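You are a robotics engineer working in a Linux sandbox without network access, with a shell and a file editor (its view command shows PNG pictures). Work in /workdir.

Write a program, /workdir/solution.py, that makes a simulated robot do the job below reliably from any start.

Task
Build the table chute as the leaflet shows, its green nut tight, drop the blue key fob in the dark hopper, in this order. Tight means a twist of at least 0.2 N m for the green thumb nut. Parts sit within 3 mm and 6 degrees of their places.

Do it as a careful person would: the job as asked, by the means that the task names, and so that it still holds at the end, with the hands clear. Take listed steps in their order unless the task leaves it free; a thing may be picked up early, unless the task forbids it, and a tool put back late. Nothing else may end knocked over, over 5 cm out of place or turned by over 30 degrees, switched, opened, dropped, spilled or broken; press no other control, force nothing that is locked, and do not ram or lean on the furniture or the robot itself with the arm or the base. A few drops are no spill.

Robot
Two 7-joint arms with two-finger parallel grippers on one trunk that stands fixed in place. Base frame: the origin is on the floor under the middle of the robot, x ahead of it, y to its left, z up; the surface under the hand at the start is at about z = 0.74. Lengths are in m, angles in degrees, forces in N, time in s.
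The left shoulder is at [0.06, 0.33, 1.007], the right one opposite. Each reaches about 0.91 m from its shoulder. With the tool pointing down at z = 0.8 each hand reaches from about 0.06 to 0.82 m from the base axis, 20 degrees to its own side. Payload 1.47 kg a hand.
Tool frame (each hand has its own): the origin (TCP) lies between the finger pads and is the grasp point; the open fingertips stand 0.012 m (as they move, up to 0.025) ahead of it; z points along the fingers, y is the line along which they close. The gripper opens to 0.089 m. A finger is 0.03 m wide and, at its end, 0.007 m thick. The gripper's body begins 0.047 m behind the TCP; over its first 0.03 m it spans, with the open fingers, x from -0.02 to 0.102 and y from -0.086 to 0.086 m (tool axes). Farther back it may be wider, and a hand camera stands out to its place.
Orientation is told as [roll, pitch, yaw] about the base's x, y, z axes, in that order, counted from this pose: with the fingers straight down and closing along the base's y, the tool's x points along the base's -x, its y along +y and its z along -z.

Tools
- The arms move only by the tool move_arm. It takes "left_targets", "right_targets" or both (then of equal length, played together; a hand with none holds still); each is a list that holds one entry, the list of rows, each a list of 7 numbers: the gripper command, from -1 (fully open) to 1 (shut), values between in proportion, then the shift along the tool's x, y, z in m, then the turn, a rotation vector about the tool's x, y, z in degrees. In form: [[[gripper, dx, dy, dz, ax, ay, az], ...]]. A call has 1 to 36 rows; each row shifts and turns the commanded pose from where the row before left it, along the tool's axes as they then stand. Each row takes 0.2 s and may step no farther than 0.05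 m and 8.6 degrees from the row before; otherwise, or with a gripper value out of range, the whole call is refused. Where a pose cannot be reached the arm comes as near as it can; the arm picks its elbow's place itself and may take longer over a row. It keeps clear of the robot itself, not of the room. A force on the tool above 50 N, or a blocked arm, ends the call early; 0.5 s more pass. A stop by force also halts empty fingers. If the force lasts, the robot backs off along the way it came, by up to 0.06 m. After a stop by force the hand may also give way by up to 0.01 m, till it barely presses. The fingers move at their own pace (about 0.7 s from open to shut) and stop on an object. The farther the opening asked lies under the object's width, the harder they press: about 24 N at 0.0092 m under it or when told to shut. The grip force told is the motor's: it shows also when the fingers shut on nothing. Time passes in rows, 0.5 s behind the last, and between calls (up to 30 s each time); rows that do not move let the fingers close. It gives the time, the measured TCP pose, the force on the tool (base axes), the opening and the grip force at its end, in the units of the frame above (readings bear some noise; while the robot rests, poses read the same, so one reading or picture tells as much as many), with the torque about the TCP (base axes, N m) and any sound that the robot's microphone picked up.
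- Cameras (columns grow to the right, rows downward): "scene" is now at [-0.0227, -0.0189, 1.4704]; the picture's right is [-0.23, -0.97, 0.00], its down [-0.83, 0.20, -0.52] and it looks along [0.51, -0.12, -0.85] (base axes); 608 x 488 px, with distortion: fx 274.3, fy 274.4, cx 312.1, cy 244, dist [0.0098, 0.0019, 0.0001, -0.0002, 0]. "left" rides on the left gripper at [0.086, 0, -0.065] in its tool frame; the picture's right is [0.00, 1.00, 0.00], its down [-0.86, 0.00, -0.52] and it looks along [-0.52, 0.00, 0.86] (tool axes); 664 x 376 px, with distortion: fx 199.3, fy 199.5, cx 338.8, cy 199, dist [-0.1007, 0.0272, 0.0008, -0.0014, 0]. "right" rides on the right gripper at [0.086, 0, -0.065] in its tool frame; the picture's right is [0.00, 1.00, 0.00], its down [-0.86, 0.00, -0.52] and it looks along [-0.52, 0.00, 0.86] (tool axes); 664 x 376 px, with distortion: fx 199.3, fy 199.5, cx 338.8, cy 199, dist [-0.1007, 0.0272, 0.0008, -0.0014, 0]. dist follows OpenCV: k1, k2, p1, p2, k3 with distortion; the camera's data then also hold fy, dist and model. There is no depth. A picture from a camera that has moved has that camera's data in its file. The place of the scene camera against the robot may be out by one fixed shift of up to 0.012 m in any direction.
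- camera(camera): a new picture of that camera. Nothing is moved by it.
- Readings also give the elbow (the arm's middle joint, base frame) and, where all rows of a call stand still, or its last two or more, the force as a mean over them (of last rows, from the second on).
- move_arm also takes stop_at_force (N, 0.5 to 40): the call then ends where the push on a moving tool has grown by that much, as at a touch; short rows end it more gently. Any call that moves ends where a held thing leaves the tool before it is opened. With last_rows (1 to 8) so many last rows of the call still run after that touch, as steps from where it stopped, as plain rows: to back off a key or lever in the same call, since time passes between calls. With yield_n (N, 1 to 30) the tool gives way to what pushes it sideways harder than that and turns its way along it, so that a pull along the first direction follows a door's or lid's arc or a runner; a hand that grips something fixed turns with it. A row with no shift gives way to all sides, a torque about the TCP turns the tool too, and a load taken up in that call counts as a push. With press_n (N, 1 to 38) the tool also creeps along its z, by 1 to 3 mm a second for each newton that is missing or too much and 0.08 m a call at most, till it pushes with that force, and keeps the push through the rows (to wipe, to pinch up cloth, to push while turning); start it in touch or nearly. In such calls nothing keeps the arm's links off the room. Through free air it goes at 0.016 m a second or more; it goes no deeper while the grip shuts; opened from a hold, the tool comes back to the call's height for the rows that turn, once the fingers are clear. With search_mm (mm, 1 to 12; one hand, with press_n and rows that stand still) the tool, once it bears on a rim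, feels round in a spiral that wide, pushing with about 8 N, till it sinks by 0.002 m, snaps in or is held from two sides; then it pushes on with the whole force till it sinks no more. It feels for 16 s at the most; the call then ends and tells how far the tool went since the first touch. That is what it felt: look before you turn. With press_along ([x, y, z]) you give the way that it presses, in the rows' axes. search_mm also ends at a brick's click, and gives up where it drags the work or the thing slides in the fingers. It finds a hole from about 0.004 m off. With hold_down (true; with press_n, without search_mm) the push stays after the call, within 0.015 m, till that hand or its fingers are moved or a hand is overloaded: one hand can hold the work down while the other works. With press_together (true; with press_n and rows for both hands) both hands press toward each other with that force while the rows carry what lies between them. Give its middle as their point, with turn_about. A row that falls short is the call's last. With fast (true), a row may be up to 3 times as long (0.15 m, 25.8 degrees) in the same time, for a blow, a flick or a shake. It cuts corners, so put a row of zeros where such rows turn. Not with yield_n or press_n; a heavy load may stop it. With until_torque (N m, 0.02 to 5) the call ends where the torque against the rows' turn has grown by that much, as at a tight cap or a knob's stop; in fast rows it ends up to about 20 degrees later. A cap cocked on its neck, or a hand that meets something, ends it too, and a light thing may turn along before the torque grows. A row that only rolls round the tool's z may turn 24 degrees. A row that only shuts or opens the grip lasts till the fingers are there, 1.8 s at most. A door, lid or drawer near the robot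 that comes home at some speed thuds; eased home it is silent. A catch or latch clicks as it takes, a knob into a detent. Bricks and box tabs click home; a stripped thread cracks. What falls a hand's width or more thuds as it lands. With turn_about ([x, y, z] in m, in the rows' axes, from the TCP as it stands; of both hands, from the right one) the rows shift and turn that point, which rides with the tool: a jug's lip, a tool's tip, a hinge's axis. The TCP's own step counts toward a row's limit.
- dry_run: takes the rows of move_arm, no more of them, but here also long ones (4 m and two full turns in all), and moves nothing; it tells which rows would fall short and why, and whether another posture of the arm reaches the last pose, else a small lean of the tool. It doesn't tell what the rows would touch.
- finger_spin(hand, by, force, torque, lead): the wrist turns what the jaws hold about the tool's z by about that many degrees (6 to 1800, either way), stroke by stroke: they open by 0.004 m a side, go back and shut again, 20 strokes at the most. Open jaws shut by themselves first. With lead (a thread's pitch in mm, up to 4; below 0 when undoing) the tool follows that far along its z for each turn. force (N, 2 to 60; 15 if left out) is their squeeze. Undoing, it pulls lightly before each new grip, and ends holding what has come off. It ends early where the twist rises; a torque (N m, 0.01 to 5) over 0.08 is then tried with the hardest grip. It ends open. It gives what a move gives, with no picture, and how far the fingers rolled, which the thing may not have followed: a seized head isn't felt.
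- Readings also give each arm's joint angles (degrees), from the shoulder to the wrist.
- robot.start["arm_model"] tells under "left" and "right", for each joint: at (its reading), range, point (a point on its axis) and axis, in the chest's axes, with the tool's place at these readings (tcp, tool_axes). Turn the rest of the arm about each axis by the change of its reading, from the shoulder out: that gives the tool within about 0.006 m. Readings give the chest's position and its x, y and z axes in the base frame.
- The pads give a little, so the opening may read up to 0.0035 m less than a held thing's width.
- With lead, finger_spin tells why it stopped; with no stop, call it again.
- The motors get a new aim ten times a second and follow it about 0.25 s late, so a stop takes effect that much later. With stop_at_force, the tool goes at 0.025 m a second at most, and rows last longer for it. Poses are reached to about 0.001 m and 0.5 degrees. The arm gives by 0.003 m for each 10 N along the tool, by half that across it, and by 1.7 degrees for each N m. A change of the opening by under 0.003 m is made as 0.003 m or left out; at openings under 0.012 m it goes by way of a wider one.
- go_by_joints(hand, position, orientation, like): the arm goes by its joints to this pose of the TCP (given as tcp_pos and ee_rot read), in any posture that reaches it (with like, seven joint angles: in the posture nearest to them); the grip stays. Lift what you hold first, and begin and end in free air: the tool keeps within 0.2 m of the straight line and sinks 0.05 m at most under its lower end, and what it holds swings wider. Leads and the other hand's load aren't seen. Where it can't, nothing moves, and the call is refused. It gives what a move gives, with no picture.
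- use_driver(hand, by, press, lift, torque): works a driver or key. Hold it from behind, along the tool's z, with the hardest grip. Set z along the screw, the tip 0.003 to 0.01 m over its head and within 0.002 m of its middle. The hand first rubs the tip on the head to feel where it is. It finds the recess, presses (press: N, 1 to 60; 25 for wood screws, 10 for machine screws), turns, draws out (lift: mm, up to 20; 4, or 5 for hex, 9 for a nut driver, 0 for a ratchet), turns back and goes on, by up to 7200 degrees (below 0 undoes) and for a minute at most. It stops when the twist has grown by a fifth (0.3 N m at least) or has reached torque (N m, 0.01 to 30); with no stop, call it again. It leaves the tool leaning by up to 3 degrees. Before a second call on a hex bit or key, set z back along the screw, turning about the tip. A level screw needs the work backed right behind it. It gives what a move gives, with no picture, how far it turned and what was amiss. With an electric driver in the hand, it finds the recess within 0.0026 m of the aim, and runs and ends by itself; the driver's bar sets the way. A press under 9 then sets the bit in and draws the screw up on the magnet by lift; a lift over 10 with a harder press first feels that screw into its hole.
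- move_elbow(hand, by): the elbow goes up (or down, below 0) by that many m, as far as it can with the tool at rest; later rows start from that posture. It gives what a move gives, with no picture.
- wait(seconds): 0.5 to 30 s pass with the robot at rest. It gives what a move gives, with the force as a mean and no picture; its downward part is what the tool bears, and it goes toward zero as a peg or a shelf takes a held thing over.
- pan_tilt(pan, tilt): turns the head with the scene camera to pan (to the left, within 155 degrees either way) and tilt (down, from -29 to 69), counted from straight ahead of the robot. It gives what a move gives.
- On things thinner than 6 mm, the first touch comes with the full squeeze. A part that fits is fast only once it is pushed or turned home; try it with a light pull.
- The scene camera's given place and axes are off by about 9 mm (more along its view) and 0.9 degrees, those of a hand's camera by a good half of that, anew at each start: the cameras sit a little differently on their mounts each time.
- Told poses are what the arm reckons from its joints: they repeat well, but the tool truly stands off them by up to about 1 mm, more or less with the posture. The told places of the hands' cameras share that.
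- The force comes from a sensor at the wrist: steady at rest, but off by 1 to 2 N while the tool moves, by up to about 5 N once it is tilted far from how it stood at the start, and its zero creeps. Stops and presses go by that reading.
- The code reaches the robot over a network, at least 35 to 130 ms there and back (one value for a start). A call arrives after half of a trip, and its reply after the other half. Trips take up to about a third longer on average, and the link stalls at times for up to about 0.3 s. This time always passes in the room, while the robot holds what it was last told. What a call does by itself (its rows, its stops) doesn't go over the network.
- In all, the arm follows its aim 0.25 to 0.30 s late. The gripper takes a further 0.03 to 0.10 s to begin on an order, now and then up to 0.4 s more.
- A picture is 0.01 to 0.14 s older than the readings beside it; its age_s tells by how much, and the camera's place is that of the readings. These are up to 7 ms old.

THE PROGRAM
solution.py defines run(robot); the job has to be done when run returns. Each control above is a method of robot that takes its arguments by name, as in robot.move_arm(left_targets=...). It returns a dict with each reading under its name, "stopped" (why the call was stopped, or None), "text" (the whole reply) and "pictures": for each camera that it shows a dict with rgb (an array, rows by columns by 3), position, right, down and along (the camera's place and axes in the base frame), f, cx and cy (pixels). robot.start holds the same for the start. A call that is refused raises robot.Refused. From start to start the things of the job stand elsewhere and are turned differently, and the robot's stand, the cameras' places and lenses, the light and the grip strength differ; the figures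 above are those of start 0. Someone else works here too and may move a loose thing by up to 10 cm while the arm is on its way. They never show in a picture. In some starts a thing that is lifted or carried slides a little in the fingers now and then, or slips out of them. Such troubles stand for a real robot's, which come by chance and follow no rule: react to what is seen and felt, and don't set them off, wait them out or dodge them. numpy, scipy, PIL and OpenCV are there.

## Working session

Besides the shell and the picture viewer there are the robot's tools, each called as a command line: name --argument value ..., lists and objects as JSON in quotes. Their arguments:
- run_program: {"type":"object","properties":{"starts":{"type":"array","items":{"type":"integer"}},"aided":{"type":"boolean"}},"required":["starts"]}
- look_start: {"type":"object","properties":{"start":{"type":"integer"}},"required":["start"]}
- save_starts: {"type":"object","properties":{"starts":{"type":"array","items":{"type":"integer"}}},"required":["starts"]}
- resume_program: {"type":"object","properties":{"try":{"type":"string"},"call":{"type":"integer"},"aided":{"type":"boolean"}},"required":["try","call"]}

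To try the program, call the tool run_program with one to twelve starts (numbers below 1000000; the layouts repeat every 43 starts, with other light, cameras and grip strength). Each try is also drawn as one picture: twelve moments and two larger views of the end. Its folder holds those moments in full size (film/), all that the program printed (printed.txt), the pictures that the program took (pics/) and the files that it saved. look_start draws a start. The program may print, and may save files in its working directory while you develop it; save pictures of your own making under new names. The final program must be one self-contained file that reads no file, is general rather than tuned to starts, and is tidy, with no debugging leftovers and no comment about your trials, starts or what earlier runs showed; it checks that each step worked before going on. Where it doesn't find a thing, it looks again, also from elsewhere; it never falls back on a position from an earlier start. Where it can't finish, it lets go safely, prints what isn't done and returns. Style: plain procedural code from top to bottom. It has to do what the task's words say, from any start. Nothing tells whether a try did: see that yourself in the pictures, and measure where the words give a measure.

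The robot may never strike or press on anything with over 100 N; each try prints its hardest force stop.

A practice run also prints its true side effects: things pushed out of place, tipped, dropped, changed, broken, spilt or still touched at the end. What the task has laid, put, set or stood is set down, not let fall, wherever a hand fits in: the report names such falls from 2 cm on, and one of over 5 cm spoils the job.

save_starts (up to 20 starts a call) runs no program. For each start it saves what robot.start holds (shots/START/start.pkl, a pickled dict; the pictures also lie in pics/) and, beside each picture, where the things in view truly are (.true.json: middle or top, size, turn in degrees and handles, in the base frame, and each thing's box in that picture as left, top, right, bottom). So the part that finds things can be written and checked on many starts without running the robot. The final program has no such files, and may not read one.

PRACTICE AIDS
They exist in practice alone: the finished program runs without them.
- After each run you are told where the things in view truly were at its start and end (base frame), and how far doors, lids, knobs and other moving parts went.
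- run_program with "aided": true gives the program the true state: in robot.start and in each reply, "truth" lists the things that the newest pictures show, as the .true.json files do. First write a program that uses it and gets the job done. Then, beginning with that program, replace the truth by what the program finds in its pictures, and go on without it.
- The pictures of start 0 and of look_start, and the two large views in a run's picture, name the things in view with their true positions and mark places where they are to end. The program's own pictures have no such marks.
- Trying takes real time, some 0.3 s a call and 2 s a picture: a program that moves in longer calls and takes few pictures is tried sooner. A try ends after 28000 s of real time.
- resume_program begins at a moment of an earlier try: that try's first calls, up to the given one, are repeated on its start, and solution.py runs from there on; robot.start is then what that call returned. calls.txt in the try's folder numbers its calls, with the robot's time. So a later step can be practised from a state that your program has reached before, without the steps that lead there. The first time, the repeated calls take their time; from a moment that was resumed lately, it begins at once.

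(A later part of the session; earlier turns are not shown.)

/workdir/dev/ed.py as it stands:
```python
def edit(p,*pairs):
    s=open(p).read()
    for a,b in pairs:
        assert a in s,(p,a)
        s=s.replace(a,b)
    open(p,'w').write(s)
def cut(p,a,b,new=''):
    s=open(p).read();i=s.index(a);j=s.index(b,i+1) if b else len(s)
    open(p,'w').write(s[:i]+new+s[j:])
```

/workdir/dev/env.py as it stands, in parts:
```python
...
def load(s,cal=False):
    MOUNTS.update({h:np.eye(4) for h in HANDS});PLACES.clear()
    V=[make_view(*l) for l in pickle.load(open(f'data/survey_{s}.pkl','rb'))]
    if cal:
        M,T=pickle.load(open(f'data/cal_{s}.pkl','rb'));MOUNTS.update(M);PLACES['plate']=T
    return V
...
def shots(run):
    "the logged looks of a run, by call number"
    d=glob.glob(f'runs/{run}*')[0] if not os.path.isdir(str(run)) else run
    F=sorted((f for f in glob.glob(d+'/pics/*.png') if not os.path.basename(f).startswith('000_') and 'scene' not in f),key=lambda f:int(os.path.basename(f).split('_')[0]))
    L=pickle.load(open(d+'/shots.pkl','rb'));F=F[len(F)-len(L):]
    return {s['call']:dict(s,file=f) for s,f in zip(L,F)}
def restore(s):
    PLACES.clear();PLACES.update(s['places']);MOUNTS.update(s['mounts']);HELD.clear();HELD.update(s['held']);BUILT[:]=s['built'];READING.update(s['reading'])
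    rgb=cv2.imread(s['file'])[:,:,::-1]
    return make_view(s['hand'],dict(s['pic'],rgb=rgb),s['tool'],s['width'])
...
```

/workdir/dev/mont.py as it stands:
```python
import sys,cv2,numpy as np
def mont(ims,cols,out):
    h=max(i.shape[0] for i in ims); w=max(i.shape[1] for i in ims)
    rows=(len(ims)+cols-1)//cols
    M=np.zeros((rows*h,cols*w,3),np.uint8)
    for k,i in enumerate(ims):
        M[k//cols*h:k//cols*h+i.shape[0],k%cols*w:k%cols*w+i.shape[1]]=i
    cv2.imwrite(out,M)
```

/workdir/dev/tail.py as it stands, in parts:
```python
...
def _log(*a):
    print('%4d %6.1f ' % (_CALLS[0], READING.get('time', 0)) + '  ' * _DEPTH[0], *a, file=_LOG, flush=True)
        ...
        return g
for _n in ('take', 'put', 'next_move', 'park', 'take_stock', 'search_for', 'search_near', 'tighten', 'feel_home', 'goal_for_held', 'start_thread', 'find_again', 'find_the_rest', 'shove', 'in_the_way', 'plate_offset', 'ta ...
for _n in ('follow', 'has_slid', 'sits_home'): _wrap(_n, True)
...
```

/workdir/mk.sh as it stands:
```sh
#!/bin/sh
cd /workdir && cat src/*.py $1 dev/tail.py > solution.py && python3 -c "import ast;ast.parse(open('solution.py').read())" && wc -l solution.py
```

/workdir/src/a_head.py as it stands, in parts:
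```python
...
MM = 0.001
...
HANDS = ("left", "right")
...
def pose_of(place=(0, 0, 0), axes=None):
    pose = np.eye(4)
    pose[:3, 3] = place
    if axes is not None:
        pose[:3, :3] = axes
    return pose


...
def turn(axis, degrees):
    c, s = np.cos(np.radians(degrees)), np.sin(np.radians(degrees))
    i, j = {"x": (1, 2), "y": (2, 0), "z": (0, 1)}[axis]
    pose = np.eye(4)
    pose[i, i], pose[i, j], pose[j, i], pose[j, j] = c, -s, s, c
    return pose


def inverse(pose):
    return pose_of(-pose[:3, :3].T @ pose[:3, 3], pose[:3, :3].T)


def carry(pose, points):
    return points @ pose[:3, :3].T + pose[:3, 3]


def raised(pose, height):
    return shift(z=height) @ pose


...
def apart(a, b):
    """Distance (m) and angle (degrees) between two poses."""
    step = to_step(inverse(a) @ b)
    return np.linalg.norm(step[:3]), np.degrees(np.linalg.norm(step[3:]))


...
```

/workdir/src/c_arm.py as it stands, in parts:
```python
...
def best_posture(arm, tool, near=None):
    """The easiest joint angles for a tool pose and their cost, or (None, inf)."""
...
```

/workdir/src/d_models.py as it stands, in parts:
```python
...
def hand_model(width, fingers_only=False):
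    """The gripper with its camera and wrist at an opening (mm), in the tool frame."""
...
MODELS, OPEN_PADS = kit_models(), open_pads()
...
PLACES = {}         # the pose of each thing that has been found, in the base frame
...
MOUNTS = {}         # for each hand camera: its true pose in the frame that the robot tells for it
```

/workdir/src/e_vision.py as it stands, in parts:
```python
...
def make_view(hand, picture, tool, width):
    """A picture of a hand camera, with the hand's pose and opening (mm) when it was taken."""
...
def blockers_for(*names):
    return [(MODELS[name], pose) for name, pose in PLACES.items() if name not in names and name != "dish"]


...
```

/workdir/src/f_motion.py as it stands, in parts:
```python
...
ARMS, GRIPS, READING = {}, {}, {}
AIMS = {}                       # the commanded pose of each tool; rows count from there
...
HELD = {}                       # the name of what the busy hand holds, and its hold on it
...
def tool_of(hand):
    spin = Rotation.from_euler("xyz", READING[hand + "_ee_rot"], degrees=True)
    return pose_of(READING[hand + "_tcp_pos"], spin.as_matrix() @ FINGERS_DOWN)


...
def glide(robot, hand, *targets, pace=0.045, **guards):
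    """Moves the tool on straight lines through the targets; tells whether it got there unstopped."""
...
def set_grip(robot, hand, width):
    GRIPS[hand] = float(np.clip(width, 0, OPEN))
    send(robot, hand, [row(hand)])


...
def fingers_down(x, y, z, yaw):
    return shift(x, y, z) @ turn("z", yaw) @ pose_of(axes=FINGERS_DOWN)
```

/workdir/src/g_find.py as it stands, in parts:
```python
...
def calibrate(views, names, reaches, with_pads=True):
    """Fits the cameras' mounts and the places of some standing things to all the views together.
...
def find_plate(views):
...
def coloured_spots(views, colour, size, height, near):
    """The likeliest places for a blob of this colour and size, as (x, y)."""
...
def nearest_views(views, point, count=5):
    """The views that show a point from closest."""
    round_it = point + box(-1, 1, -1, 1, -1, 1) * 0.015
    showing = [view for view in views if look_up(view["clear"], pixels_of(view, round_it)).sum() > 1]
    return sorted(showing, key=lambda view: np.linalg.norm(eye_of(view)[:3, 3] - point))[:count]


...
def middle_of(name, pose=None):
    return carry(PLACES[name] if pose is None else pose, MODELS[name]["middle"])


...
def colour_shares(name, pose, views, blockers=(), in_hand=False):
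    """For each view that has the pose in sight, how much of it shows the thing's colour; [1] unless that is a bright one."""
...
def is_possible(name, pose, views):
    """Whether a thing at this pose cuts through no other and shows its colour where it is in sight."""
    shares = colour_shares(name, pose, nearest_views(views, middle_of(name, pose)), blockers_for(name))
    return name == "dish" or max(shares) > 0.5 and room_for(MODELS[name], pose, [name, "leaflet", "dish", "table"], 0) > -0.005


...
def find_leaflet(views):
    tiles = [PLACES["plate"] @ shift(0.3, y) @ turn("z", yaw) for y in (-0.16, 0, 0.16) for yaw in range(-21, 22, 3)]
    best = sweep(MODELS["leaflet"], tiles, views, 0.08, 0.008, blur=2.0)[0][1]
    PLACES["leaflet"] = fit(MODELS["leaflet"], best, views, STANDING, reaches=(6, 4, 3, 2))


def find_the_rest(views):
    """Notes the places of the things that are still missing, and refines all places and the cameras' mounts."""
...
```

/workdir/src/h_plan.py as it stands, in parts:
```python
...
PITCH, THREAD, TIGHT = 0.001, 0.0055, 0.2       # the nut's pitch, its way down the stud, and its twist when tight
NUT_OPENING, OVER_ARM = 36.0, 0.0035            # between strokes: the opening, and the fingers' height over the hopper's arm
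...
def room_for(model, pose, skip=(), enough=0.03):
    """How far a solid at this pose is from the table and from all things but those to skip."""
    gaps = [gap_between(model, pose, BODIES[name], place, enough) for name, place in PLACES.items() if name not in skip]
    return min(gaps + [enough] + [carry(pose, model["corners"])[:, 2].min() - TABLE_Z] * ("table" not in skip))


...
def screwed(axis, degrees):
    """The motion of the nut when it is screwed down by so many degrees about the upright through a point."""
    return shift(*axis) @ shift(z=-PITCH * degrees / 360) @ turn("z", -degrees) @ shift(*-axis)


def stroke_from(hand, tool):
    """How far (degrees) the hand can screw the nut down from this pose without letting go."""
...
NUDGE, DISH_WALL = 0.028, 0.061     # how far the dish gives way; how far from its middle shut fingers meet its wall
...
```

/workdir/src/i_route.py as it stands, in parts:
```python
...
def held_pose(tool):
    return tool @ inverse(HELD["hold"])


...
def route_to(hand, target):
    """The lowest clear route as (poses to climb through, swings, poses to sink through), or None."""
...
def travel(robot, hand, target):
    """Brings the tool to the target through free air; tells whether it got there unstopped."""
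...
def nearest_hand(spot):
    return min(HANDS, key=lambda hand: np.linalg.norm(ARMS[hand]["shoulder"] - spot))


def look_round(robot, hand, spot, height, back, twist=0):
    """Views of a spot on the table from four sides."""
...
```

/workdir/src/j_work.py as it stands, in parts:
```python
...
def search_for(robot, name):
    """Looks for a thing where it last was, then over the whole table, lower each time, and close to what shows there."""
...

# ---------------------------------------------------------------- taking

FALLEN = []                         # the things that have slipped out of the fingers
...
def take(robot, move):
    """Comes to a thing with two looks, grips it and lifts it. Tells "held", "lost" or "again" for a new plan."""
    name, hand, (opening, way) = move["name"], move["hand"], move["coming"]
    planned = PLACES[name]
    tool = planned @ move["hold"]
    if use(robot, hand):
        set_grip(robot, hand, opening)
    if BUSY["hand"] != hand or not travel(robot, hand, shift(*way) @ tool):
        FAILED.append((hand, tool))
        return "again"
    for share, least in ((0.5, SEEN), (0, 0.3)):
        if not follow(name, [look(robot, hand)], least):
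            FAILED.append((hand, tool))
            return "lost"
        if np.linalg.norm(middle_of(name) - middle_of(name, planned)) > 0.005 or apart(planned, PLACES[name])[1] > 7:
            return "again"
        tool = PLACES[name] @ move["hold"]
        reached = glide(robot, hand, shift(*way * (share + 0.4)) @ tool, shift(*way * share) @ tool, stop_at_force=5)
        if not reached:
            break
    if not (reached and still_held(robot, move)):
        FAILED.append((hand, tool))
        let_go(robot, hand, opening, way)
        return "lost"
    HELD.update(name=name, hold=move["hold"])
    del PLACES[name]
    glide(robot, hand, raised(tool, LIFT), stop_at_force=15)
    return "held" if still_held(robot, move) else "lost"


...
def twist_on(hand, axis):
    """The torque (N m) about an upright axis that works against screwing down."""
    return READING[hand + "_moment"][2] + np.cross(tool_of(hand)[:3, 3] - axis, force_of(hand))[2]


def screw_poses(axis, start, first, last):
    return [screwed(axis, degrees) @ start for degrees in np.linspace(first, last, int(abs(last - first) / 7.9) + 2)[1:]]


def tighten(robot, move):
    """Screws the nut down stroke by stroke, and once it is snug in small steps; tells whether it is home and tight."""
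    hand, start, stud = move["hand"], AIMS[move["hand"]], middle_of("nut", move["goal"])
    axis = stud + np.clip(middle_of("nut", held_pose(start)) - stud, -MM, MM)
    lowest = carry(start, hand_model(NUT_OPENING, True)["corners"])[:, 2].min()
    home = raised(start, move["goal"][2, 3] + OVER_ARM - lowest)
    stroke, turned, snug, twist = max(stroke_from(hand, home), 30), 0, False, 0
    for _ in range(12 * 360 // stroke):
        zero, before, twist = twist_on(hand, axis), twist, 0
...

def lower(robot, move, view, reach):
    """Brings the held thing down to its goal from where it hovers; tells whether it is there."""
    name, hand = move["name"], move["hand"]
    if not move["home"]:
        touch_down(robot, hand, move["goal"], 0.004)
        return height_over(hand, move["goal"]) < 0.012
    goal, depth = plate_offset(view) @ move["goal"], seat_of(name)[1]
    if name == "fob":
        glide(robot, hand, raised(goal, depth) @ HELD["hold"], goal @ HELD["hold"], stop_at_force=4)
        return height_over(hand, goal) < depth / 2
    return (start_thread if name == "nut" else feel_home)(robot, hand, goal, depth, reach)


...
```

```bash
cd /workdir; cat > dev/t25.py <<'E'
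exec(open('dev/env.py').read())
d='runs/024_start110'
S=shots(d)
calls=sorted(S)
V=[restore(S[c]) for c in calls if c<23]
for h in HANDS:
    j=json.load(open(f'{d}/pics/000_{h}.json'));j['rgb']=cv2.imread(f'{d}/pics/000_{h}.png')[:,:,::-1]
    v0=V[0] if h=='left' else V[-1]
    v=make_view(h,j,np.eye(4),88.8) if 0 else None
    u,_,vt=np.linalg.svd(np.stack([j["right"],j["down"],j["along"]],axis=1))
    tool=pose_of(j['position'],u@vt)@inverse(v0['told'])@v0['tool']
    V.append(make_view(h,j,tool,88.8))
PLACES.clear();MOUNTS.update({h:np.eye(4) for h in HANDS})
find_plate(V);calibrate(V, ["plate"], (6, 6, 5, 4, 3, 2), False);calibrate(V, ["plate"], (5, 4, 3, 2));find_leaflet(V)
_ip=is_possible
def is_possible(name,pose,views):
    r=_ip(name,pose,views)
    if name=='nut': print(r,'sign' in PLACES,(middle_of(name,pose)*1000).round(),np.round(colour_shares(name, pose, nearest_views(views, middle_of(name, pose)), blockers_for(name)),2),room_for(MODELS[name], pose, [name, "leaflet", "dish", "table"], 0),settle(name,pose,views)[0])
    return r
_s=settle
def settle(name,pose,views,*a,**k):
    r=_s(name,pose,views,*a,**k)
    if name in('sign','fob'): print(name,r[0])
    return r
find_the_rest(V)
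print('nut' in PLACES)
E
python3 dev/t25.py | head -30
```

```text
fob 0.6108462687296127
sign 0.743861811574396
False True [ 306. -371.  753.] [0.   0.26 0.35 0.   0.  ] -0.004999964862763589 0.30283992471340265
True True [ 300. -368.  760.] [0.25 0.28 0.59 0.14 0.06] -0.0032706446782933205 0.560211426835503
True True [ 300. -368.  760.] [0.25 0.28 0.59 0.14 0.06] -0.003313686465288208 0.5555537512626484
True
```

```bash
cd /workdir; python3 - <<'E'
import sys;sys.path.insert(0,'dev')
from ed import *
edit('src/g_find.py',('max(shares) > 0.5 and','max(shares) > 0.7 and'))
cut('src/j_work.py','def tighten(','def lower(','''def creep_round(robot, hand, axis, stroke, zero):
    """Turns the snug nut on in small steps; gives the highest twist that has lasted for three of them, and the highest of all."""
    start, twists = AIMS[hand], [0, 0]
    for degrees in range(3, min(stroke, 45) + 1, 3):
        glide(robot, hand, screwed(axis, degrees) @ start)
        twists.append(twist_on(hand, axis) - zero)
        if np.mean(twists[-3:]) > 1.4 * TIGHT or twists[-1] > 2.2 * TIGHT:
            break
    return np.convolve(twists, np.ones(3) / 3).max(), max(twists)


def tighten(robot, move):
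    """Screws the nut down stroke by stroke, and once it is snug in small steps; tells whether it is home and tight.

    The twist has to last well over its mark or, where the fingers slip before that, pass the mark in three strokes.
    """
    hand, start, stud = move["hand"], AIMS[move["hand"]], middle_of("nut", move["goal"])
    axis = stud + np.clip(middle_of("nut", held_pose(start)) - stud, -MM, MM)
    lowest = carry(start, hand_model(NUT_OPENING, True)["corners"])[:, 2].min()
    home = raised(start, move["goal"][2, 3] + OVER_ARM - lowest)
    stroke, turned, snug, passes = max(stroke_from(hand, home), 30), 0, False, 0
    for _ in range(12 * 360 // stroke):
        zero = twist_on(hand, axis)
        set_grip(robot, hand, 0)
        if snug:
            lasting, peak = creep_round(robot, hand, axis, stroke, zero)
            snug, passes = peak > 0.7 * TIGHT, passes + (peak > 1.05 * TIGHT)
            if lasting > 1.4 * TIGHT or passes == 3:
                return turned > 4 * 360
        else:
            snug = not glide(robot, hand, *screw_poses(axis, start, 0, stroke), until_torque=0.7 * TIGHT)
        degrees = apart(start, tool_of(hand))[1]
        turned += degrees
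        set_grip(robot, hand, NUT_OPENING)
        start = raised(home, max(THREAD - PITCH * turned / 360, 0))
        glide(robot, hand, *screw_poses(axis, start, degrees, 0))
        if apart(start, tool_of(hand))[0] > 1.3 * MM:
            AIMS[hand] = tool_of(hand)
            glide(robot, hand, start)
    return passes > 0


''')
edit('src/j_work.py',
('''        del PLACES[name]
        return "home"
''','''        return "home" if ends_in_dish(robot) else "again"
'''),
('''# ---------------------------------------------------------------- taking
''','''def ends_in_dish(robot):
    """Whether the dropped fob has come down the chute into the dish. If it has bounced out, its place is noted."""
    del PLACES["fob"]
    dish = PLACES.get("dish", PLACES["plate"])[:3, 3]
    views = look_round(robot, nearest_hand(dish), dish, 0.96, 0.07)
    if any(np.linalg.norm(spot - dish[:2]) < DISH_WALL for spot in coloured_spots(views, "blue", 0.03, 0.02, dish)[:1]):
        return True
    return search_for(robot, "fob") and np.linalg.norm((middle_of("fob") - dish)[:2]) < DISH_WALL


# ---------------------------------------------------------------- taking
'''))
edit('dev/tail.py',("'plate_offset', 'tap_round')","'plate_offset', 'tap_round', 'creep_round', 'ends_in_dish')"))
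E
sed -n '/^def sits_home/,/^# ---.*taking/p' src/j_work.py; cat dev/sum.py; cat dev/drops.py; cat dev/nut.py
```

```text
def sits_home(name, views):
    """Whether the views show a part in its place."""
    backing, pose = settle(name, PLACES[name], views, (4, 3, 2))
    return (backing > 0.33 and min(colour_shares(name, pose, views, blockers_for(name))) > 0.3
            and np.linalg.norm(middle_of(name, pose) - middle_of(name)) < 0.004 and apart(pose, PLACES[name])[1] < 6)


def ends_in_dish(robot):
    """Whether the dropped fob has come down the chute into the dish. If it has bounced out, its place is noted."""
    del PLACES["fob"]
    dish = PLACES.get("dish", PLACES["plate"])[:3, 3]
    views = look_round(robot, nearest_hand(dish), dish, 0.96, 0.07)
    if any(np.linalg.norm(spot - dish[:2]) < DISH_WALL for spot in coloured_spots(views, "blue", 0.03, 0.02, dish)[:1]):
        return True
    return search_for(robot, "fob") and np.linalg.norm((middle_of("fob") - dish)[:2]) < DISH_WALL


# ---------------------------------------------------------------- taking
"sum.py RUNPREFIX : the notable lines of the runs' logs"
import sys,glob,re,os
N=int(os.environ.get('N',24))
for d in sorted(glob.glob('runs/%s*'%sys.argv[1]),key=lambda d:int(re.sub(r'\D','',d.split('start')[1]))):
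    L=open(d+'/dev.txt').read().split('\n');o=[];miss=[];tw=''
    for k,l in enumerate(L):
        s=re.sub(r'\s+',' ',l).strip();w=s.split(' ');t=' '.join(w[:1]+w[2:]).replace("'",'')
        m=re.search(r'= feel_home (\w+) seated-aim \[ ?(\S+) (\S+) ',s)
        if m: miss.append('%.1f'%(float(m[2])**2+float(m[3])**2)**.5+('' if m[1]=='True' else '!'))
        if '= tighten' in s: tw='nut %s M%s'%(w[4],re.search(r' M(\S+)',L[k-1])[1] if ' M' in L[k-1] else '?')
        if (re.search(r'#SLID|#MOVED|REFUSED|Traceback|Error|= (take|put) (again|lost|stuck)|= (has_slid) True|= (feel_home|start_thread|sits_home|follow|park|find_again|search_for) False|= search_near|#FAILED|  shove |SHOVE|= next_move None|= goal_for_held|TABLE.*cpu|left the|blocked|above 50|too high',s)
            or '= find_the_rest' in s and '[]' not in s or 'sound' in s or ('touch' in s and re.search(r"force': (5|6|8|10|15)\}",s))):
            if '#MOVED dark hopper' in s and '0.98' in s.split('->')[0] and '0.98' in s.split('->')[1]: continue
            if '#MOVED' in s and re.search(r'fob|nut',s) and k>len(L)-40: continue
            if "#SLID" in s and (not os.environ.get("SLID") and ("INJECT" in L[k-1] or max(abs(float(x)) for x in re.search(r"\[(.*?)\]",s)[1].split())<3.4)) or "= put lost" in s: continue
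            if "REFUSED" in s and o and "REFUSED" in o[-1]: o[-1]+=" "+w[0];continue
            o.append('  '+t[:int(sys.argv[2]) if len(sys.argv)>2 else 150])
    E=[l for l in L if re.match(r' *\d+ +\d+\.\d',l)][-1]
    print(d[5:],'calls',E.split()[0],'t',E.split()[1],'aim',' '.join(miss),tw);print('\n'.join(o[:N]+(['  ...']+o[-4:] if len(o)>N else [])))


# ---- development: drop each part once, and go on after a failure where that makes sense
_DROPPED = []
_put0 = put
def put(robot, move):
    name, hand = move["name"], move["hand"]
    if name in _DROPPED or name not in _DROP_NAMES: return _put0(robot, move)
    _DROPPED.append(name)
    rng = np.random.default_rng(int(READING["time"] * 100))
    start = AIMS[hand]
    for _ in range(20):
        way = turn("z", rng.normal(0, 50))[:3, :3] @ unit((move["goal"] - held_pose(start))[:3, 3] * (1, 1, 0)) * rng.uniform(0.005, 0.035)
        up = rng.uniform(0.02, 0.033)
        poses = [shift(*(way * max(k - 1, 0) + UP * up * min(k, 3.5))) @ start for k in range(7)]
        joints = [best_posture(ARMS[hand], p, joints_of(hand))[0] for p in poses]
        if all(j is not None for j in joints) and min(room_at(hand, p, j) for p, j in list(zip(poses, joints))[2:]) > 0.012: break
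    else:
        poses = [raised(start, 0.012 * k) for k in range(7)]
    rows = [row(hand, to_step(inverse(a) @ b)) for a, b in zip(poses, poses[1:])]
    for r in rows[3:]: r[0] = float(1 - 2 * min(move["width"] + 14, OPEN) / OPEN)
    _log("INJECT", name)
    send(robot, hand, rows)
    AIMS[hand] = tool_of(hand)
    return _put0(robot, move) if still_held(robot, move) else "lost"

def run(robot):
    note(robot.start)
    for hand in HANDS:
        ARMS[hand], AIMS[hand] = arm_geometry(robot.start, hand), tool_of(hand)
        GRIPS[hand], MOUNTS[hand] = OPEN, np.eye(4)
    take_stock(robot)
    needs = {**PILLAR_UNDER, "nut": "hopper", "fob": "hopper"}
    for name in ORDER:
        if name in needs and needs[name] not in BUILT: continue
        if build(robot, name): BUILT.append(name)
        else: print("FAILED", name); _log("#FAILED", name)
    park(robot, BUSY["hand"])
_DROP_NAMES = ORDER
_FLIPPED = []
_TIMES = {"nut": 3, "sign": 0, "fob": 0}
_put1 = put
def put(robot, move):
    name, hand = move["name"], move["hand"]
    if name not in _TIMES or not move["home"]: return _put0(robot, move)
    if name == "nut" and _TRUTH[_TN["nut"]]["tilt"] > 150: _FLIPPED.append(1)
    if _TIMES[name] == 0 or name == "nut" and (_TRUTH[_TN["nut"]]["tilt"] > 150 or _FLIPPED): return _put0(robot, move)
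    _TIMES[name] -= 1
    if name != "nut":
        if name in _DROPPED: _DROPPED.remove(name)
        return _put1(robot, move)
    goals = [raised(g, 0.03) for g, _ in rests_for("nut", [resting_on("nut", (1, 0, 0.25)), resting_on("nut", (1, 0, -0.2))])]
    opts = [(reach_cost(hand, g @ p @ HELD["hold"], []) + 2 * (g[2, 2] > 0), k, j) for k, g in enumerate(goals) for j, p in enumerate(likenesses("nut")) if tilt_of(g @ p @ HELD["hold"]) < 100]
    for c, k, j in sorted(opts)[:30]:
        T = goals[k] @ likenesses("nut")[j] @ HELD["hold"]
        T = raised(T, max(0.03 - room_for(hand_model(40), T, enough=0.05), 0))
        J = best_posture(ARMS[hand], T)[0]
        if J is None or room_at(hand, T, J) < 0.015 or forearm_room(hand, J) < 0.03: continue
        if route_to(hand, T):
            travel(robot, hand, T); break
    _log("INJECT nut")
    set_grip(robot, hand, 60)
    still_held(robot, move)
    return "lost"

def run(robot):
    note(robot.start)
    for hand in HANDS:
        ARMS[hand], AIMS[hand] = arm_geometry(robot.start, hand), tool_of(hand)
        GRIPS[hand], MOUNTS[hand] = OPEN, np.eye(4)
    take_stock(robot)
    for name in ("hopper", "nut"):
        if build(robot, name): BUILT.append(name)
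        else: print("FAILED", name); _log("#FAILED", name)
    park(robot, BUSY["hand"])
```

```bash
cd /workdir; cat > dev/bounce.py <<'E'


# ---- development: the first drop of the fob lands beside the dish
_BOUNCED = []
_put0 = put
def put(robot, move):
    name, hand = move["name"], move["hand"]
    if name != "fob" or _BOUNCED: return _put0(robot, move)
    _BOUNCED.append(1)
    rng = np.random.default_rng(int(READING["time"] * 100))
    for _ in range(60):
        a, r = rng.uniform(0, 360), rng.uniform(0.09, 0.14)
        spot = PLACES["plate"][:3, 3] + r * turn("z", a)[:3, 0]
        T = fingers_down(spot[0], spot[1], 0.83, rng.uniform(0, 360))
        for _ in range(8):
            if room_for(hand_model(40), T) < 0.025: T = raised(T, 0.015)
        if abs(spot[0] - PLACES["plate"][0, 3]) < 0.045 and spot[1] > PLACES["plate"][1, 3]: continue
        if best_posture(ARMS[hand], T)[0] is not None and route_to(hand, T):
            travel(robot, hand, T); break
    _log("INJECT fob")
    set_grip(robot, hand, 40)
    HELD.clear(); PLACES["fob"] = move["goal"]
    return "home" if ends_in_dish(robot) else "again"
E
./mk.sh dev/bounce.py
```

```text
2254 solution.py
```

run_program --starts '[86,88,91,95,100,104,108,113,117,121,126,153]' --aided true

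```text
start 86: the program ran to its end; ended at 937 s after 419 calls; force stops 0; side effects: none; picture: runs/025_start86/film.png
truly, at the start (base frame, m): short pillar middle [0.64, -0.029, 0.773], turned -172.0 degrees; low slide section middle [0.411, 0.066, 0.774], turned -104.0 degrees; medium pillar middle [0.566, 0.216, 0.797], turned -105.0 degrees; medium slide section middle [0.424, 0.231, 0.777], turned -56.0 degrees; tall pillar middle [0.582, 0.274, 0.818], turned -105.0 degrees; high-walled slide section middle [0.285, 0.005, 0.781], turned -28.0 degrees; dark hopper middle [0.401, -0.534, 0.762], turned 5.0 degrees; green sign middle [0.282, -0.47, 0.763], turned -93.0 degrees; orange dish guard middle [0.289, -0.225, 0.745], turned 164.0 degrees; green thumb nut middle [0.316, -0.61, 0.747], turned -75.0 degrees; blue key fob middle [0.289, -0.327, 0.755], turned -93.0 degrees; dark hopper top [0.403, -0.562, 0.754], turned 5.0 degrees; print board middle [0.285, -0.402, 0.751], turned -93.0 degrees; clear dish middle [0.44, -0.266, 0.772], turned -90.0 degrees
truly, at the end (base frame, m): low slide section middle [0.44, -0.178, 0.834], turned -90.0 degrees; medium pillar middle [0.44, -0.104, 0.799], turned -90.0 degrees; medium slide section middle [0.44, -0.111, 0.873], turned -90.0 degrees; tall pillar middle [0.44, -0.037, 0.82], turned 90.0 degrees; high-walled slide section middle [0.44, -0.042, 0.92], turned -90.0 degrees; dark hopper middle [0.469, -0.038, 0.984], turned -90.0 degrees; green sign middle [0.392, -0.104, 0.765], turned 90.0 degrees; orange dish guard middle [0.44, -0.346, 0.793], turned 180.0 degrees; green thumb nut middle [0.522, -0.038, 0.983], turned -170.0 degrees; blue key fob middle [0.445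, -0.312, 0.756], turned -170.0 degrees; dark hopper top [0.44, -0.038, 0.976], turned -90.0 degrees; print board middle [0.285, -0.402, 0.751], turned -92.0 degrees

start 88: the program ran to its end; ended at 1005 s after 429 calls; force stops 0; side effects: none; picture: runs/025_start88/film.png
truly, at the start (base frame, m): short pillar middle [0.713, 0.242, 0.773], turned 147.0 degrees; low slide section middle [0.455, 0.099, 0.774], turned -97.0 degrees; medium pillar middle [0.544, 0.244, 0.797], turned -97.0 degrees; medium slide section middle [0.364, 0.187, 0.777], turned -88.0 degrees; tall pillar middle [0.551, 0.304, 0.818], turned -97.0 degrees; high-walled slide section middle [0.317, -0.004, 0.781], turned 5.0 degrees; dark hopper middle [0.564, -0.415, 0.762], turned -108.0 degrees; green sign middle [0.317, -0.366, 0.763], turned -95.0 degrees; orange dish guard middle [0.408, -0.414, 0.745], turned 87.0 degrees; green thumb nut middle [0.544, -0.516, 0.747], turned 119.0 degrees; blue key fob middle [0.329, -0.224, 0.755], turned -95.0 degrees; dark hopper top [0.537, -0.406, 0.754], turned -108.0 degrees; pillar board middle [0.544, 0.244, 0.751], turned -97.0 degrees; print board middle [0.323, -0.298, 0.751], turned -95.0 degrees
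truly, at the end (base frame, m): low slide section middle [0.49, -0.128, 0.834], turned -90.0 degrees; medium pillar middle [0.49, -0.054, 0.799], turned -90.0 degrees; medium slide section middle [0.49, -0.061, 0.873], turned -90.0 degrees; tall pillar middle [0.49, 0.013, 0.82], turned 0.0 degrees; high-walled slide section middle [0.49, 0.008, 0.92], turned -90.0 degrees; dark hopper middle [0.519, 0.012, 0.984], turned -90.0 degrees; green sign middle [0.442, -0.054, 0.765], turned 90.0 degrees; orange dish guard middle [0.49, -0.294, 0.793], turned 180.0 degrees; green thumb nut middle [0.572, 0.012, 0.983], turned 155.0 degrees; blue key fob middle [0.501, -0.264, 0.756], turned -2.0 degrees; dark hopper top [0.49, 0.013, 0.976], turned -90.0 degrees

start 91: the program ran to its end; ended at 1517 s after 591 calls; force stops 0; side effects: none; picture: runs/025_start91/film.png
truly, at the start (base frame, m): short pillar middle [0.694, 0.355, 0.773], turned 136.0 degrees; low slide section middle [0.554, 0.178, 0.774], turned -52.0 degrees; medium pillar middle [0.688, 0.186, 0.797], turned -110.0 degrees; medium slide section middle [0.512, 0.312, 0.777], turned -81.0 degrees; tall pillar middle [0.709, 0.243, 0.818], turned -110.0 degrees; high-walled slide section middle [0.425, 0.27, 0.781], turned 83.0 degrees; dark hopper middle [0.601, -0.375, 0.762], turned 141.0 degrees; green sign middle [0.388, -0.354, 0.763], turned -82.0 degrees; orange dish guard middle [0.478, -0.545, 0.745], turned -111.0 degrees; green thumb nut middle [0.483, -0.392, 0.747], turned 153.0 degrees; blue key fob middle [0.367, -0.213, 0.755], turned -82.0 degrees; dark hopper top [0.619, -0.353, 0.754], turned 141.0 degrees; print board middle [0.378, -0.287, 0.751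], turned -82.0 degrees; clear dish middle [0.406, 0.005, 0.769], turned 67.0 degrees; pillar board middle [0.688, 0.186, 0.751], turned -110.0 degrees
truly, at the end (base frame, m): low slide section middle [0.541, -0.078, 0.834], turned -90.0 degrees; medium pillar middle [0.54, -0.004, 0.799], turned 90.0 degrees; medium slide section middle [0.54, -0.01, 0.873], turned -90.0 degrees; tall pillar middle [0.54, 0.063, 0.82], turned 90.0 degrees; high-walled slide section middle [0.54, 0.058, 0.92], turned -90.0 degrees; dark hopper middle [0.569, 0.063, 0.984], turned -90.0 degrees; green sign middle [0.492, -0.004, 0.765], turned 90.0 degrees; orange dish guard middle [0.54, -0.244, 0.793], turned -180.0 degrees; green thumb nut middle [0.622, 0.062, 0.983], turned -2.0 degrees; dark hopper top [0.54, 0.063, 0.976], turned -90.0 degrees
Not done: fob

start 95: the simulator could not run this start; take another

start 100: the program ran to its end; ended at 1180 s after 564 calls; force stops 0; side effects: none; picture: runs/025_start100/film.png
truly, at the start (base frame, m): short pillar middle [0.905, 0.316, 0.773], turned -125.0 degrees; low slide section middle [0.683, 0.239, 0.774], turned -92.0 degrees; medium pillar middle [0.699, 0.425, 0.797], turned -103.0 degrees; medium slide section middle [0.498, 0.413, 0.777], turned -74.0 degrees; tall pillar middle [0.712, 0.484, 0.818], turned -103.0 degrees; high-walled slide section middle [0.512, 0.268, 0.781], turned -44.0 degrees; dark hopper middle [0.646, -0.295, 0.762], turned -11.0 degrees; green sign middle [0.469, -0.248, 0.763], turned -97.0 degrees; orange dish guard middle [0.771, -0.275, 0.745], turned -143.0 degrees; green thumb nut middle [0.686, -0.443, 0.747], turned -28.0 degrees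; blue key fob middle [0.487, -0.106, 0.755], turned -97.0 degrees; dark hopper top [0.64, -0.322, 0.754], turned -11.0 degrees; print board middle [0.478, -0.181, 0.751], turned -97.0 degrees; clear dish middle [0.643, -0.063, 0.773], turned -90.0 degrees
truly, at the end (base frame, m): low slide section middle [0.641, 0.022, 0.834], turned -90.0 degrees; medium pillar middle [0.64, 0.096, 0.799], turned -90.0 degrees; medium slide section middle [0.64, 0.09, 0.873], turned -90.0 degrees; tall pillar middle [0.64, 0.163, 0.82], turned 90.0 degrees; high-walled slide section middle [0.64, 0.158, 0.92], turned -90.0 degrees; dark hopper middle [0.669, 0.162, 0.984], turned -90.0 degrees; green sign middle [0.592, 0.097, 0.765], turned 90.0 degrees; orange dish guard middle [0.64, -0.146, 0.793], turned 180.0 degrees; green thumb nut middle [0.722, 0.162, 0.983], turned -29.0 degrees; blue key fob middle [0.647, -0.104, 0.756], turned -34.0 degrees; dark hopper top [0.64, 0.162, 0.976], turned -90.0 degrees

start 104: the program ran to its end; ended at 1843 s after 877 calls; force stops 0; side effects: none; picture: runs/025_start104/film.png
truly, at the start (base frame, m): short pillar middle [0.585, -0.064, 0.773], turned 126.0 degrees; low slide section middle [0.5, 0.131, 0.774], turned -91.0 degrees; medium pillar middle [0.625, 0.35, 0.797], turned -100.0 degrees; medium slide section middle [0.474, 0.356, 0.777], turned -107.0 degrees; tall pillar middle [0.635, 0.409, 0.818], turned -100.0 degrees; high-walled slide section middle [0.363, 0.215, 0.781], turned -122.0 degrees; dark hopper middle [0.556, -0.343, 0.762], turned -105.0 degrees; green sign middle [0.334, -0.358, 0.763], turned -95.0 degrees; orange dish guard middle [0.568, -0.479, 0.745],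 turned -134.0 degrees; green thumb nut middle [0.391, -0.451, 0.747], turned 23.0 degrees; blue key fob middle [0.346, -0.215, 0.755], turned -95.0 degrees; dark hopper top [0.529, -0.336, 0.754], turned -105.0 degrees; print board middle [0.34, -0.29, 0.751], turned -95.0 degrees; clear dish middle [0.327, 0.046, 0.764], turned -89.0 degrees
truly, at the end (base frame, m): short pillar middle [0.49, -0.071, 0.781], turned -90.0 degrees; low slide section middle [0.491, -0.078, 0.834], turned -90.0 degrees; medium pillar middle [0.49, -0.004, 0.799], turned -90.0 degrees; medium slide section middle [0.49, -0.01, 0.873], turned -90.0 degrees; tall pillar middle [0.49, 0.063, 0.82], turned -180.0 degrees; high-walled slide section middle [0.49, 0.058, 0.92], turned -90.0 degrees; dark hopper middle [0.519, 0.062, 0.984], turned -90.0 degrees; green sign middle [0.442, -0.004, 0.765], turned 90.0 degrees; orange dish guard middle [0.49, -0.246, 0.793], turned -180.0 degrees; green thumb nut middle [0.572, 0.062, 0.983], turned -108.0 degrees; blue key fob middle [0.536, -0.122, 0.751], turned 129.0 degrees; dark hopper top [0.49, 0.062, 0.976], turned -90.0 degrees
Not done: fob

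start 108: the program ran to its end; ended at 1281 s after 605 calls; force stops 0; side effects: none; picture: runs/025_start108/film.png
truly, at the start (base frame, m): short pillar middle [0.502, 0.217, 0.773], turned -127.0 degrees; low slide section middle [0.526, 0.128, 0.774], turned -92.0 degrees; medium pillar middle [0.656, 0.192, 0.797], turned -67.0 degrees; medium slide section middle [0.412, 0.126, 0.777], turned -85.0 degrees; tall pillar middle [0.633, 0.248, 0.818], turned -67.0 degrees; high-walled slide section middle [0.422, 0.242, 0.781], turned -178.0 degrees; dark hopper middle [0.585, -0.409, 0.762], turned 90.0 degrees; green sign middle [0.373, -0.416, 0.763], turned -104.0 degrees; orange dish guard middle [0.313, -0.106, 0.737], turned -92.0 degrees; green thumb nut middle [0.523, -0.582, 0.747], turned 100.0 degrees; blue key fob middle [0.406, -0.277, 0.755], turned -104.0 degrees; dark hopper top [0.613, -0.409, 0.754], turned 90.0 degrees
truly, at the end (base frame, m): short pillar middle [0.54, -0.121, 0.781], turned 180.0 degrees; low slide section middle [0.541, -0.128, 0.834], turned -90.0 degrees; medium pillar middle [0.54, -0.054, 0.799], turned -90.0 degrees; medium slide section middle [0.541, -0.061, 0.873], turned -90.0 degrees; tall pillar middle [0.54, 0.013, 0.82], turned -180.0 degrees; high-walled slide section middle [0.54, 0.008, 0.92], turned -90.0 degrees; dark hopper middle [0.569, 0.013, 0.984], turned -91.0 degrees; green sign middle [0.492, -0.054, 0.765], turned 90.0 degrees; orange dish guard middle [0.54, -0.294, 0.793], turned -180.0 degrees; green thumb nut middle [0.622, 0.012, 0.983], turned -167.0 degrees; blue key fob middle [0.551, -0.242, 0.756], turned -84.0 degrees; dark hopper top [0.54, 0.013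, 0.976], turned -91.0 degrees; print board middle [0.389, -0.35, 0.751], turned -104.0 degrees

start 113: the simulator could not run this start; take another

start 117: the program ran to its end; ended at 1371 s after 535 calls; force stops 0; side effects: none; picture: runs/025_start117/film.png
truly, at the start (base frame, m): short pillar middle [0.372, 0.286, 0.773], turned -57.0 degrees; low slide section middle [0.416, 0.189, 0.774], turned -69.0 degrees; medium pillar middle [0.631, 0.354, 0.797], turned -108.0 degrees; medium slide section middle [0.508, 0.411, 0.777], turned -92.0 degrees; tall pillar middle [0.65, 0.41, 0.818], turned -108.0 degrees; high-walled slide section middle [0.367, 0.359, 0.781], turned -80.0 degrees; dark hopper middle [0.609, -0.222, 0.762], turned -96.0 degrees; green sign middle [0.387, -0.258, 0.763], turned -90.0 degrees; orange dish guard middle [0.475, -0.22, 0.745], turned -95.0 degrees; green thumb nut middle [0.437, -0.342, 0.747], turned 80.0 degrees; blue key fob middle [0.387, -0.115, 0.755], turned -90.0 degrees; dark hopper top [0.581, -0.219, 0.754], turned -96.0 degrees; print board middle [0.387, -0.19, 0.751], turned -90.0 degrees; clear dish middle [0.54, -0.066, 0.772], turned -87.0 degrees; pillar board middle [0.631, 0.354, 0.751], turned -108.0 degrees
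truly, at the end (base frame, m): low slide section middle [0.541, 0.022, 0.834], turned -90.0 degrees; medium pillar middle [0.54, 0.096, 0.799], turned -90.0 degrees; medium slide section middle [0.54, 0.089, 0.873], turned -90.0 degrees; tall pillar middle [0.54, 0.163, 0.82], turned 90.0 degrees; high-walled slide section middle [0.54, 0.158, 0.92], turned -90.0 degrees; dark hopper middle [0.569, 0.162, 0.984], turned -90.0 degrees; green sign middle [0.492, 0.096, 0.765], turned 91.0 degrees; orange dish guard middle [0.54, -0.144, 0.793], turned -180.0 degrees; green thumb nut middle [0.622, 0.162, 0.983], turned 92.0 degrees; dark hopper top [0.54, 0.162, 0.976], turned -90.0 degrees
Not done: fob

start 121: the simulator could not run this start; take another

start 126: the simulator could not run this start; take another

start 153: the simulator could not run this start; take another
```

```bash
cd /workdir; ls -d runs/025*; for s in 86 88 91 100 104 108 117; do echo == $s; n=$(grep -n "INJECT" runs/025_start$s/dev.txt | head -1 | cut -d: -f1); tail -n +$n runs/025_start$s/dev.txt | grep -v "\.move_arm\|\.go_by\|\.look\|follow True\|plate_offset\|has_slid False\|= park\| take  <\| put  <" | cut -c1-170 | head -40; done; ls runs/025_start95 runs/025_start113
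```

```text
runs/025_start100
runs/025_start104
runs/025_start108
runs/025_start113
runs/025_start117
runs/025_start121
runs/025_start126
runs/025_start153
runs/025_start86
runs/025_start88
runs/025_start91
runs/025_start95
== 86
 350  817.9    INJECT fob
 351  817.9    #SLID blue key fob [43.1 -0.9 84.1] gravity [-0. -0.  1.] tilt 91 90
 361  833.9      search_for  fob
 380  860.3        = find_again True  cpu2
 390  879.0          = find_again True  cpu8
 390  879.0        = search_near True true [ 345. -296.  749.] tilt 90 err [ 0.1 -0.2  0.3] tilt 0 cpu9
 390  879.0      = search_for True  cpu11
 390  879.0    = ends_in_dish False  cpu12
 390  879.0  = put again  cpu13
 390  879.0  = next_move <fob right c7.4 w6 tilt 20/20 cam -88/-0 open 13/26>  cpu4
 399  905.6  = take held  
 408  917.5    #MOVED blue key fob [0.442, -0.039, 0.982] 0.0 -> [0.446, -0.315, 0.758] -168.0 177
 409  918.5    #MOVED blue key fob [0.446, -0.315, 0.758] -168.0 -> [0.445, -0.312, 0.756] -170.0 180
 418  935.1    = ends_in_dish True  
 418  935.1  = put home  cpu1
== 88
 361  883.6    INJECT fob
 362  883.6    #SLID blue key fob [ -0.1   0.5 116.9] gravity [0. 0. 1.] tilt 89 90
 371  897.4      search_for  fob
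 390  926.2        = find_again True  cpu1
 400  945.2          = find_again True  cpu6
 400  945.2        = search_near True true [ 451. -349.  749.] tilt 90 err [0.8 0.1 0.3] tilt 0 cpu7
 400  945.2      = search_for True  cpu9
 400  945.2    = ends_in_dish False  cpu10
 400  945.2  = put again  cpu10
 400  945.2  = next_move <fob right c3.2 w6 tilt 20/20 cam -9/-180 open 26/26>  cpu3
 409  968.1  = take held  
 418  981.7    #MOVED blue key fob [0.492, 0.012, 0.984] 0.0 -> [0.501, -0.264, 0.756] -2.0 180
 428 1002.3    = ends_in_dish True  
 428 1002.3  = put home  cpu1
== 91
 408 1034.4    INJECT fob
 409 1034.4    #SLID blue key fob [ -0.2  -0.6 124.3] gravity [-0. -0.  1.] tilt 90 90
 419 1050.1      search_for  fob
 439 1080.3        = find_again True  cpu2
 448 1096.7          = find_again True  cpu6
 448 1096.7        = search_near True true [465. -99. 757.] tilt 90 err [-1.1  0.6  0.3] tilt 0 cpu7
 448 1096.7      = search_for True  cpu9
 448 1096.7    = ends_in_dish False  cpu10
 448 1096.7  = put again  cpu11
 448 1096.7  = next_move <fob right c1.9 w6 tilt 10/10 cam -138/-90 open 26/26>  cpu2
 457 1118.7  = take held  
 466 1131.7    #MOVED blue key fob [0.54, 0.063, 0.984] 90.0 -> [0.546, -0.119, 0.766] -96.0 90
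 467 1132.7    #MOVED blue key fob [0.546, -0.119, 0.766] -96.0 -> [0.558, -0.119, 0.751] -92.0 180
 477 1153.7      search_for  fob
 497 1183.2        = find_again True  cpu2
 506 1200.2          = find_again True  cpu6
 506 1200.2        = search_near True true [ 558. -119.  751.] tilt 180 err [0.2 2.1 1.1] tilt 86 cpu7
 506 1200.2      = search_for True  cpu10
 506 1200.2    = ends_in_dish False  cpu10
 506 1200.2  = put again  cpu11
 506 1200.2    = in_the_way None  
 506 1200.2  = next_move <SHOVE fob right c1.7 tilt 25 by [60.  0.  0.]>  cpu26
 506 1200.2  shove  <SHOVE fob right c1.7 tilt 25 by [60.  0.  0.]>
 511 1243.8    #MOVED blue key fob [0.558, -0.119, 0.751] -92.0 -> [0.584, -0.12, 0.751] -40.0 180
 512 1251.9  = shove lost  
 512 1251.9  search_for  fob
 521 1267.0      = find_again True  cpu6
 521 1267.0    = search_near True true [ 583. -120.  751.] tilt 180 err [-1.   1.8 -0.5] tilt 88 cpu7
 521 1267.0  = search_for True  cpu7
 521 1267.0    = in_the_way None  
 521 1267.0  = next_move <SHOVE fob right c1.7 tilt 25 by [60.  0.  0.]>  cpu21
 521 1267.0  shove  <SHOVE fob right c1.7 tilt 25 by [60.  0.  0.]>
 527 1310.7  = shove lost  
 527 1310.7  search_for  fob
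 537 1328.3      = find_again True  cpu6
 537 1328.3    = search_near True true [ 583. -120.  751.] tilt 180 err [-0.9  1.7 -0.2] tilt 90 cpu7
 537 1328.3  = search_for True  cpu7
 537 1328.3  = next_move <fob right c8.2 w19 tilt 30/30 cam 142/90 open 39/31>  cpu2
 546 1352.5  = take lost  
 546 1352.5  search_for  fob
== 100
 471 1002.9    INJECT fob
 472 1002.9    #SLID blue key fob [ 45.  -58.2  94.9] gravity [ 0. -0.  1.] tilt 90 0
 483 1024.0      search_for  fob
 502 1053.6        = find_again True  
 512 1071.8          = find_again True  cpu6
 512 1071.8        = search_near True true [546.   2. 743.] tilt 0 err [-0.2  0.7 -0.2] tilt 90 cpu7
 512 1071.8      = search_for True  cpu8
 512 1071.8    = ends_in_dish False  cpu9
 512 1071.8  = put again  cpu10
 512 1071.8    = in_the_way None  cpu2
 512 1071.8  = next_move <fob right c16.2 w45 tilt 10/10 cam 171/180 open 65/65> TABLE [474.6  74.6 742.8]  cpu8
 521 1099.7  = take held  
 532 1116.3  = put again  
 532 1116.3  = next_move <fob left c3.5 w19 tilt 0/0 cam 90/-90 open 39/26>  cpu1
 543 1138.8  = take held  
 552 1153.8    #MOVED blue key fob [0.64, 0.162, 0.983] -90.0 -> [0.658, -0.105, 0.764] -71.0 52
 553 1154.8    #MOVED blue key fob [0.658, -0.105, 0.764] -71.0 -> [0.647, -0.104, 0.756] -34.0 0
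 563 1177.5    = ends_in_dish True  
 563 1177.5  = put home  cpu1
== 104
 392  916.0    INJECT fob
 393  916.0    #SLID blue key fob [-68.7  11.8  63.8] gravity [-0. -0.  1.] tilt 90 0
 403  931.3      search_for  fob
 423  958.7        = find_again True  cpu2
 432  975.1          = find_again True  cpu7
 432  975.1        = search_near True true [ 323. -117.  743.] tilt 0 err [-0.6  1.6 -0.2] tilt 90 cpu7
 432  975.1      = search_for True  cpu10
 432  975.1    = ends_in_dish False  cpu11
 432  975.1  = put again  cpu11
 432  975.1  = next_move <fob right c3.3 w19 tilt 0/0 cam 68/-90 open 39/26>  cpu3
 441  998.8  = take held  
 443 1000.6    #SLID blue key fob [231.7  10.  305.6] gravity [-0.  0.  1.] tilt 0 21
 444 1005.1    #SLID blue key fob [ 50.  -10.8  11.2] gravity [-0.  0.  1.] tilt 21 0
 444 1005.9  = put lost  
 444 1005.9  search_for  fob
 454 1019.6      = find_again False  
 454 1019.6    = search_near False true [ 492. -219.  751.] tilt 0 cpu1
 473 1049.5    = find_again True  cpu2
 482 1065.8      = find_again True  cpu6
 482 1065.8    = search_near True true [ 492. -219.  751.] tilt 0 err [ 0.1  2.1 -0.2] tilt 90 cpu7
 482 1065.8  = search_for True  cpu11
 482 1065.8    = in_the_way None  cpu1
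 482 1065.8  = next_move <fob left c25.1 w19 tilt 70/70 cam -15/-135 open 26/39> TABLE [487.2 167.7 748.8]  cpu6
 496 1103.8  = take held  
 497 1103.8    #SLID blue key fob [-2.1 -0.   1.6] gravity [-0.9  0.   0.3] tilt 0 0
 508 1125.2    #MOVED pillar board [0.625, 0.35, 0.751] -100.0 -> [0.63, 0.357, 0.751] -98.0 0
 508 1129.2  = put lost  
 508 1129.2  search_for  fob
 522 1149.0        = follow False  sup 0.24 
 522 1149.0      = find_again True  cpu4
 522 1149.0    = search_near True true [480. 175. 743.] tilt 0 err [ 0.1 -0.7 -0.2] tilt 90 cpu5
 522 1149.0  = search_for True  cpu5
 522 1149.0  = next_move <fob left c5.0 w19 tilt 20/20 cam 45/-0 open 39/31>  cpu1
 531 1168.0  = take held  
 539 1178.8    #MOVED blue key fob [0.49, 0.061, 0.983] 180.0 -> [0.46, -0.184, 0.756] -131.0 161
 540 1179.8    #MOVED blue key fob [0.46, -0.184, 0.756] -131.0 -> [0.457, -0.167, 0.751] -92.0 180
 550 1197.6      search_for  fob
 569 1223.6        = find_again True  cpu2
 578 1240.0          = find_again True  cpu6
 578 1240.0        = search_near True true [ 457. -167.  751.] tilt 180 err [ 0.3  2.5 -0.2] tilt 90 cpu7
== 108
 412  977.9    INJECT fob
 413  977.9    #SLID blue key fob [ 0.3  1.4 56.5] gravity [ 0. -0.  1.] tilt 90 90
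 423  995.2      search_for  fob
 442 1022.8        = find_again True  
 452 1039.7          = find_again False  
 452 1039.7        = search_near False true [ 669. -184.  749.] tilt 90 cpu2
 490 1098.4        = find_again True  cpu2
 500 1116.2          = find_again False  
 500 1116.2        = search_near False true [ 669. -184.  749.] tilt 90 cpu1
 564 1207.9        = find_again True  cpu2
 575 1229.2          = find_again True  
 575 1229.2        = search_near True true [ 669. -184.  749.] tilt 90 err [-0.   0.6  0.3] tilt 0 cpu1
 575 1229.2      = search_for True  cpu14
 575 1229.2    = ends_in_dish False  cpu15
 575 1229.2  = put again  cpu16
 575 1229.2  = next_move <fob right c1.3 w6 tilt 0/0 cam 43/-0 open 26/26>  cpu2
 584 1246.4  = take held  
 593 1258.0    #MOVED blue key fob [0.544, 0.013, 0.984] 0.0 -> [0.563, -0.245, 0.768] -72.0 116
 594 1259.0    #MOVED blue key fob [0.563, -0.245, 0.768] -72.0 -> [0.551, -0.242, 0.756] -84.0 180
 604 1278.3    = ends_in_dish True  
 604 1278.3  = put home  cpu1
== 117
 477 1154.2    INJECT fob
 478 1154.2    #SLID blue key fob [ -0.1   0.1 170.6] gravity [-0. -0.  1.] tilt 90 90
 489 1175.0      search_for  fob
 508 1204.0        = find_again True  cpu1
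 519 1221.1          = find_again True  cpu6
 519 1221.1        = search_near True true [607.  49. 757.] tilt 90 err [-1.4  0.   0.3] tilt 0 cpu7
 519 1221.1      = search_for True  cpu9
 519 1221.1    = ends_in_dish False  cpu9
 519 1221.1  = put again  cpu10
 519 1221.1  = next_move <fob right c3.3 w6 tilt 20/20 cam -26/-90 open 26/26>  cpu1
 522 1233.9  = take again  
 522 1233.9  = next_move <fob right c6.0 w6 tilt 20/20 cam -26/-90 open 26/26>  cpu2
 523 1236.6  = take again  
 523 1236.6  = next_move <fob right c9.0 w6 tilt 20/20 cam -26/-90 open 26/26>  cpu2
 524 1239.7  = take again  
 524 1239.7    = in_the_way None  cpu2
 524 1239.7  = next_move <fob right c12.0 w6 tilt 20/20 cam -26/-90 open 26/26>  cpu10
 525 1250.3  = take again  
 525 1250.3    = in_the_way None  cpu3
 525 1250.3  = next_move <fob right c15.0 w6 tilt 20/20 cam -26/-90 open 26/26>  cpu12
 526 1262.8  = take again  
 526 1262.8    = in_the_way None  cpu3
 526 1262.8  = next_move <fob right c18.0 w6 tilt 20/20 cam -26/-90 open 26/26>  cpu12
 527 1275.7  = take again  
 527 1275.7    = in_the_way None  cpu3
 527 1275.7  = next_move <fob right c21.0 w6 tilt 20/20 cam -26/-90 open 26/26>  cpu12
 528 1288.9  = take again  
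 528 1288.9    = in_the_way None  cpu3
 528 1288.9  = next_move <fob right c24.0 w6 tilt 20/20 cam -26/-90 open 26/26>  cpu13
 529 1302.3  = take again  
 529 1302.3    = in_the_way None  cpu3
 529 1302.3  = next_move <fob right c27.0 w6 tilt 20/20 cam -26/-90 open 26/26>  cpu12
 530 1315.4  = take again  
 530 1315.4    = in_the_way None  cpu3
 530 1315.4  = next_move <fob right c30.0 w6 tilt 20/20 cam -26/-90 open 26/26>  cpu13
 531 1328.9  = take again  
 531 1328.9    = in_the_way None  cpu3
 531 1328.9  = next_move <fob right c33.0 w6 tilt 20/20 cam -26/-90 open 26/26>  cpu13
 532 1342.4  = take again  
 532 1342.4    = in_the_way None  cpu3
runs/025_start113:
dev.txt
pics
printed.txt
solution.py

runs/025_start95:
dev.txt
pics
printed.txt
solution.py
```

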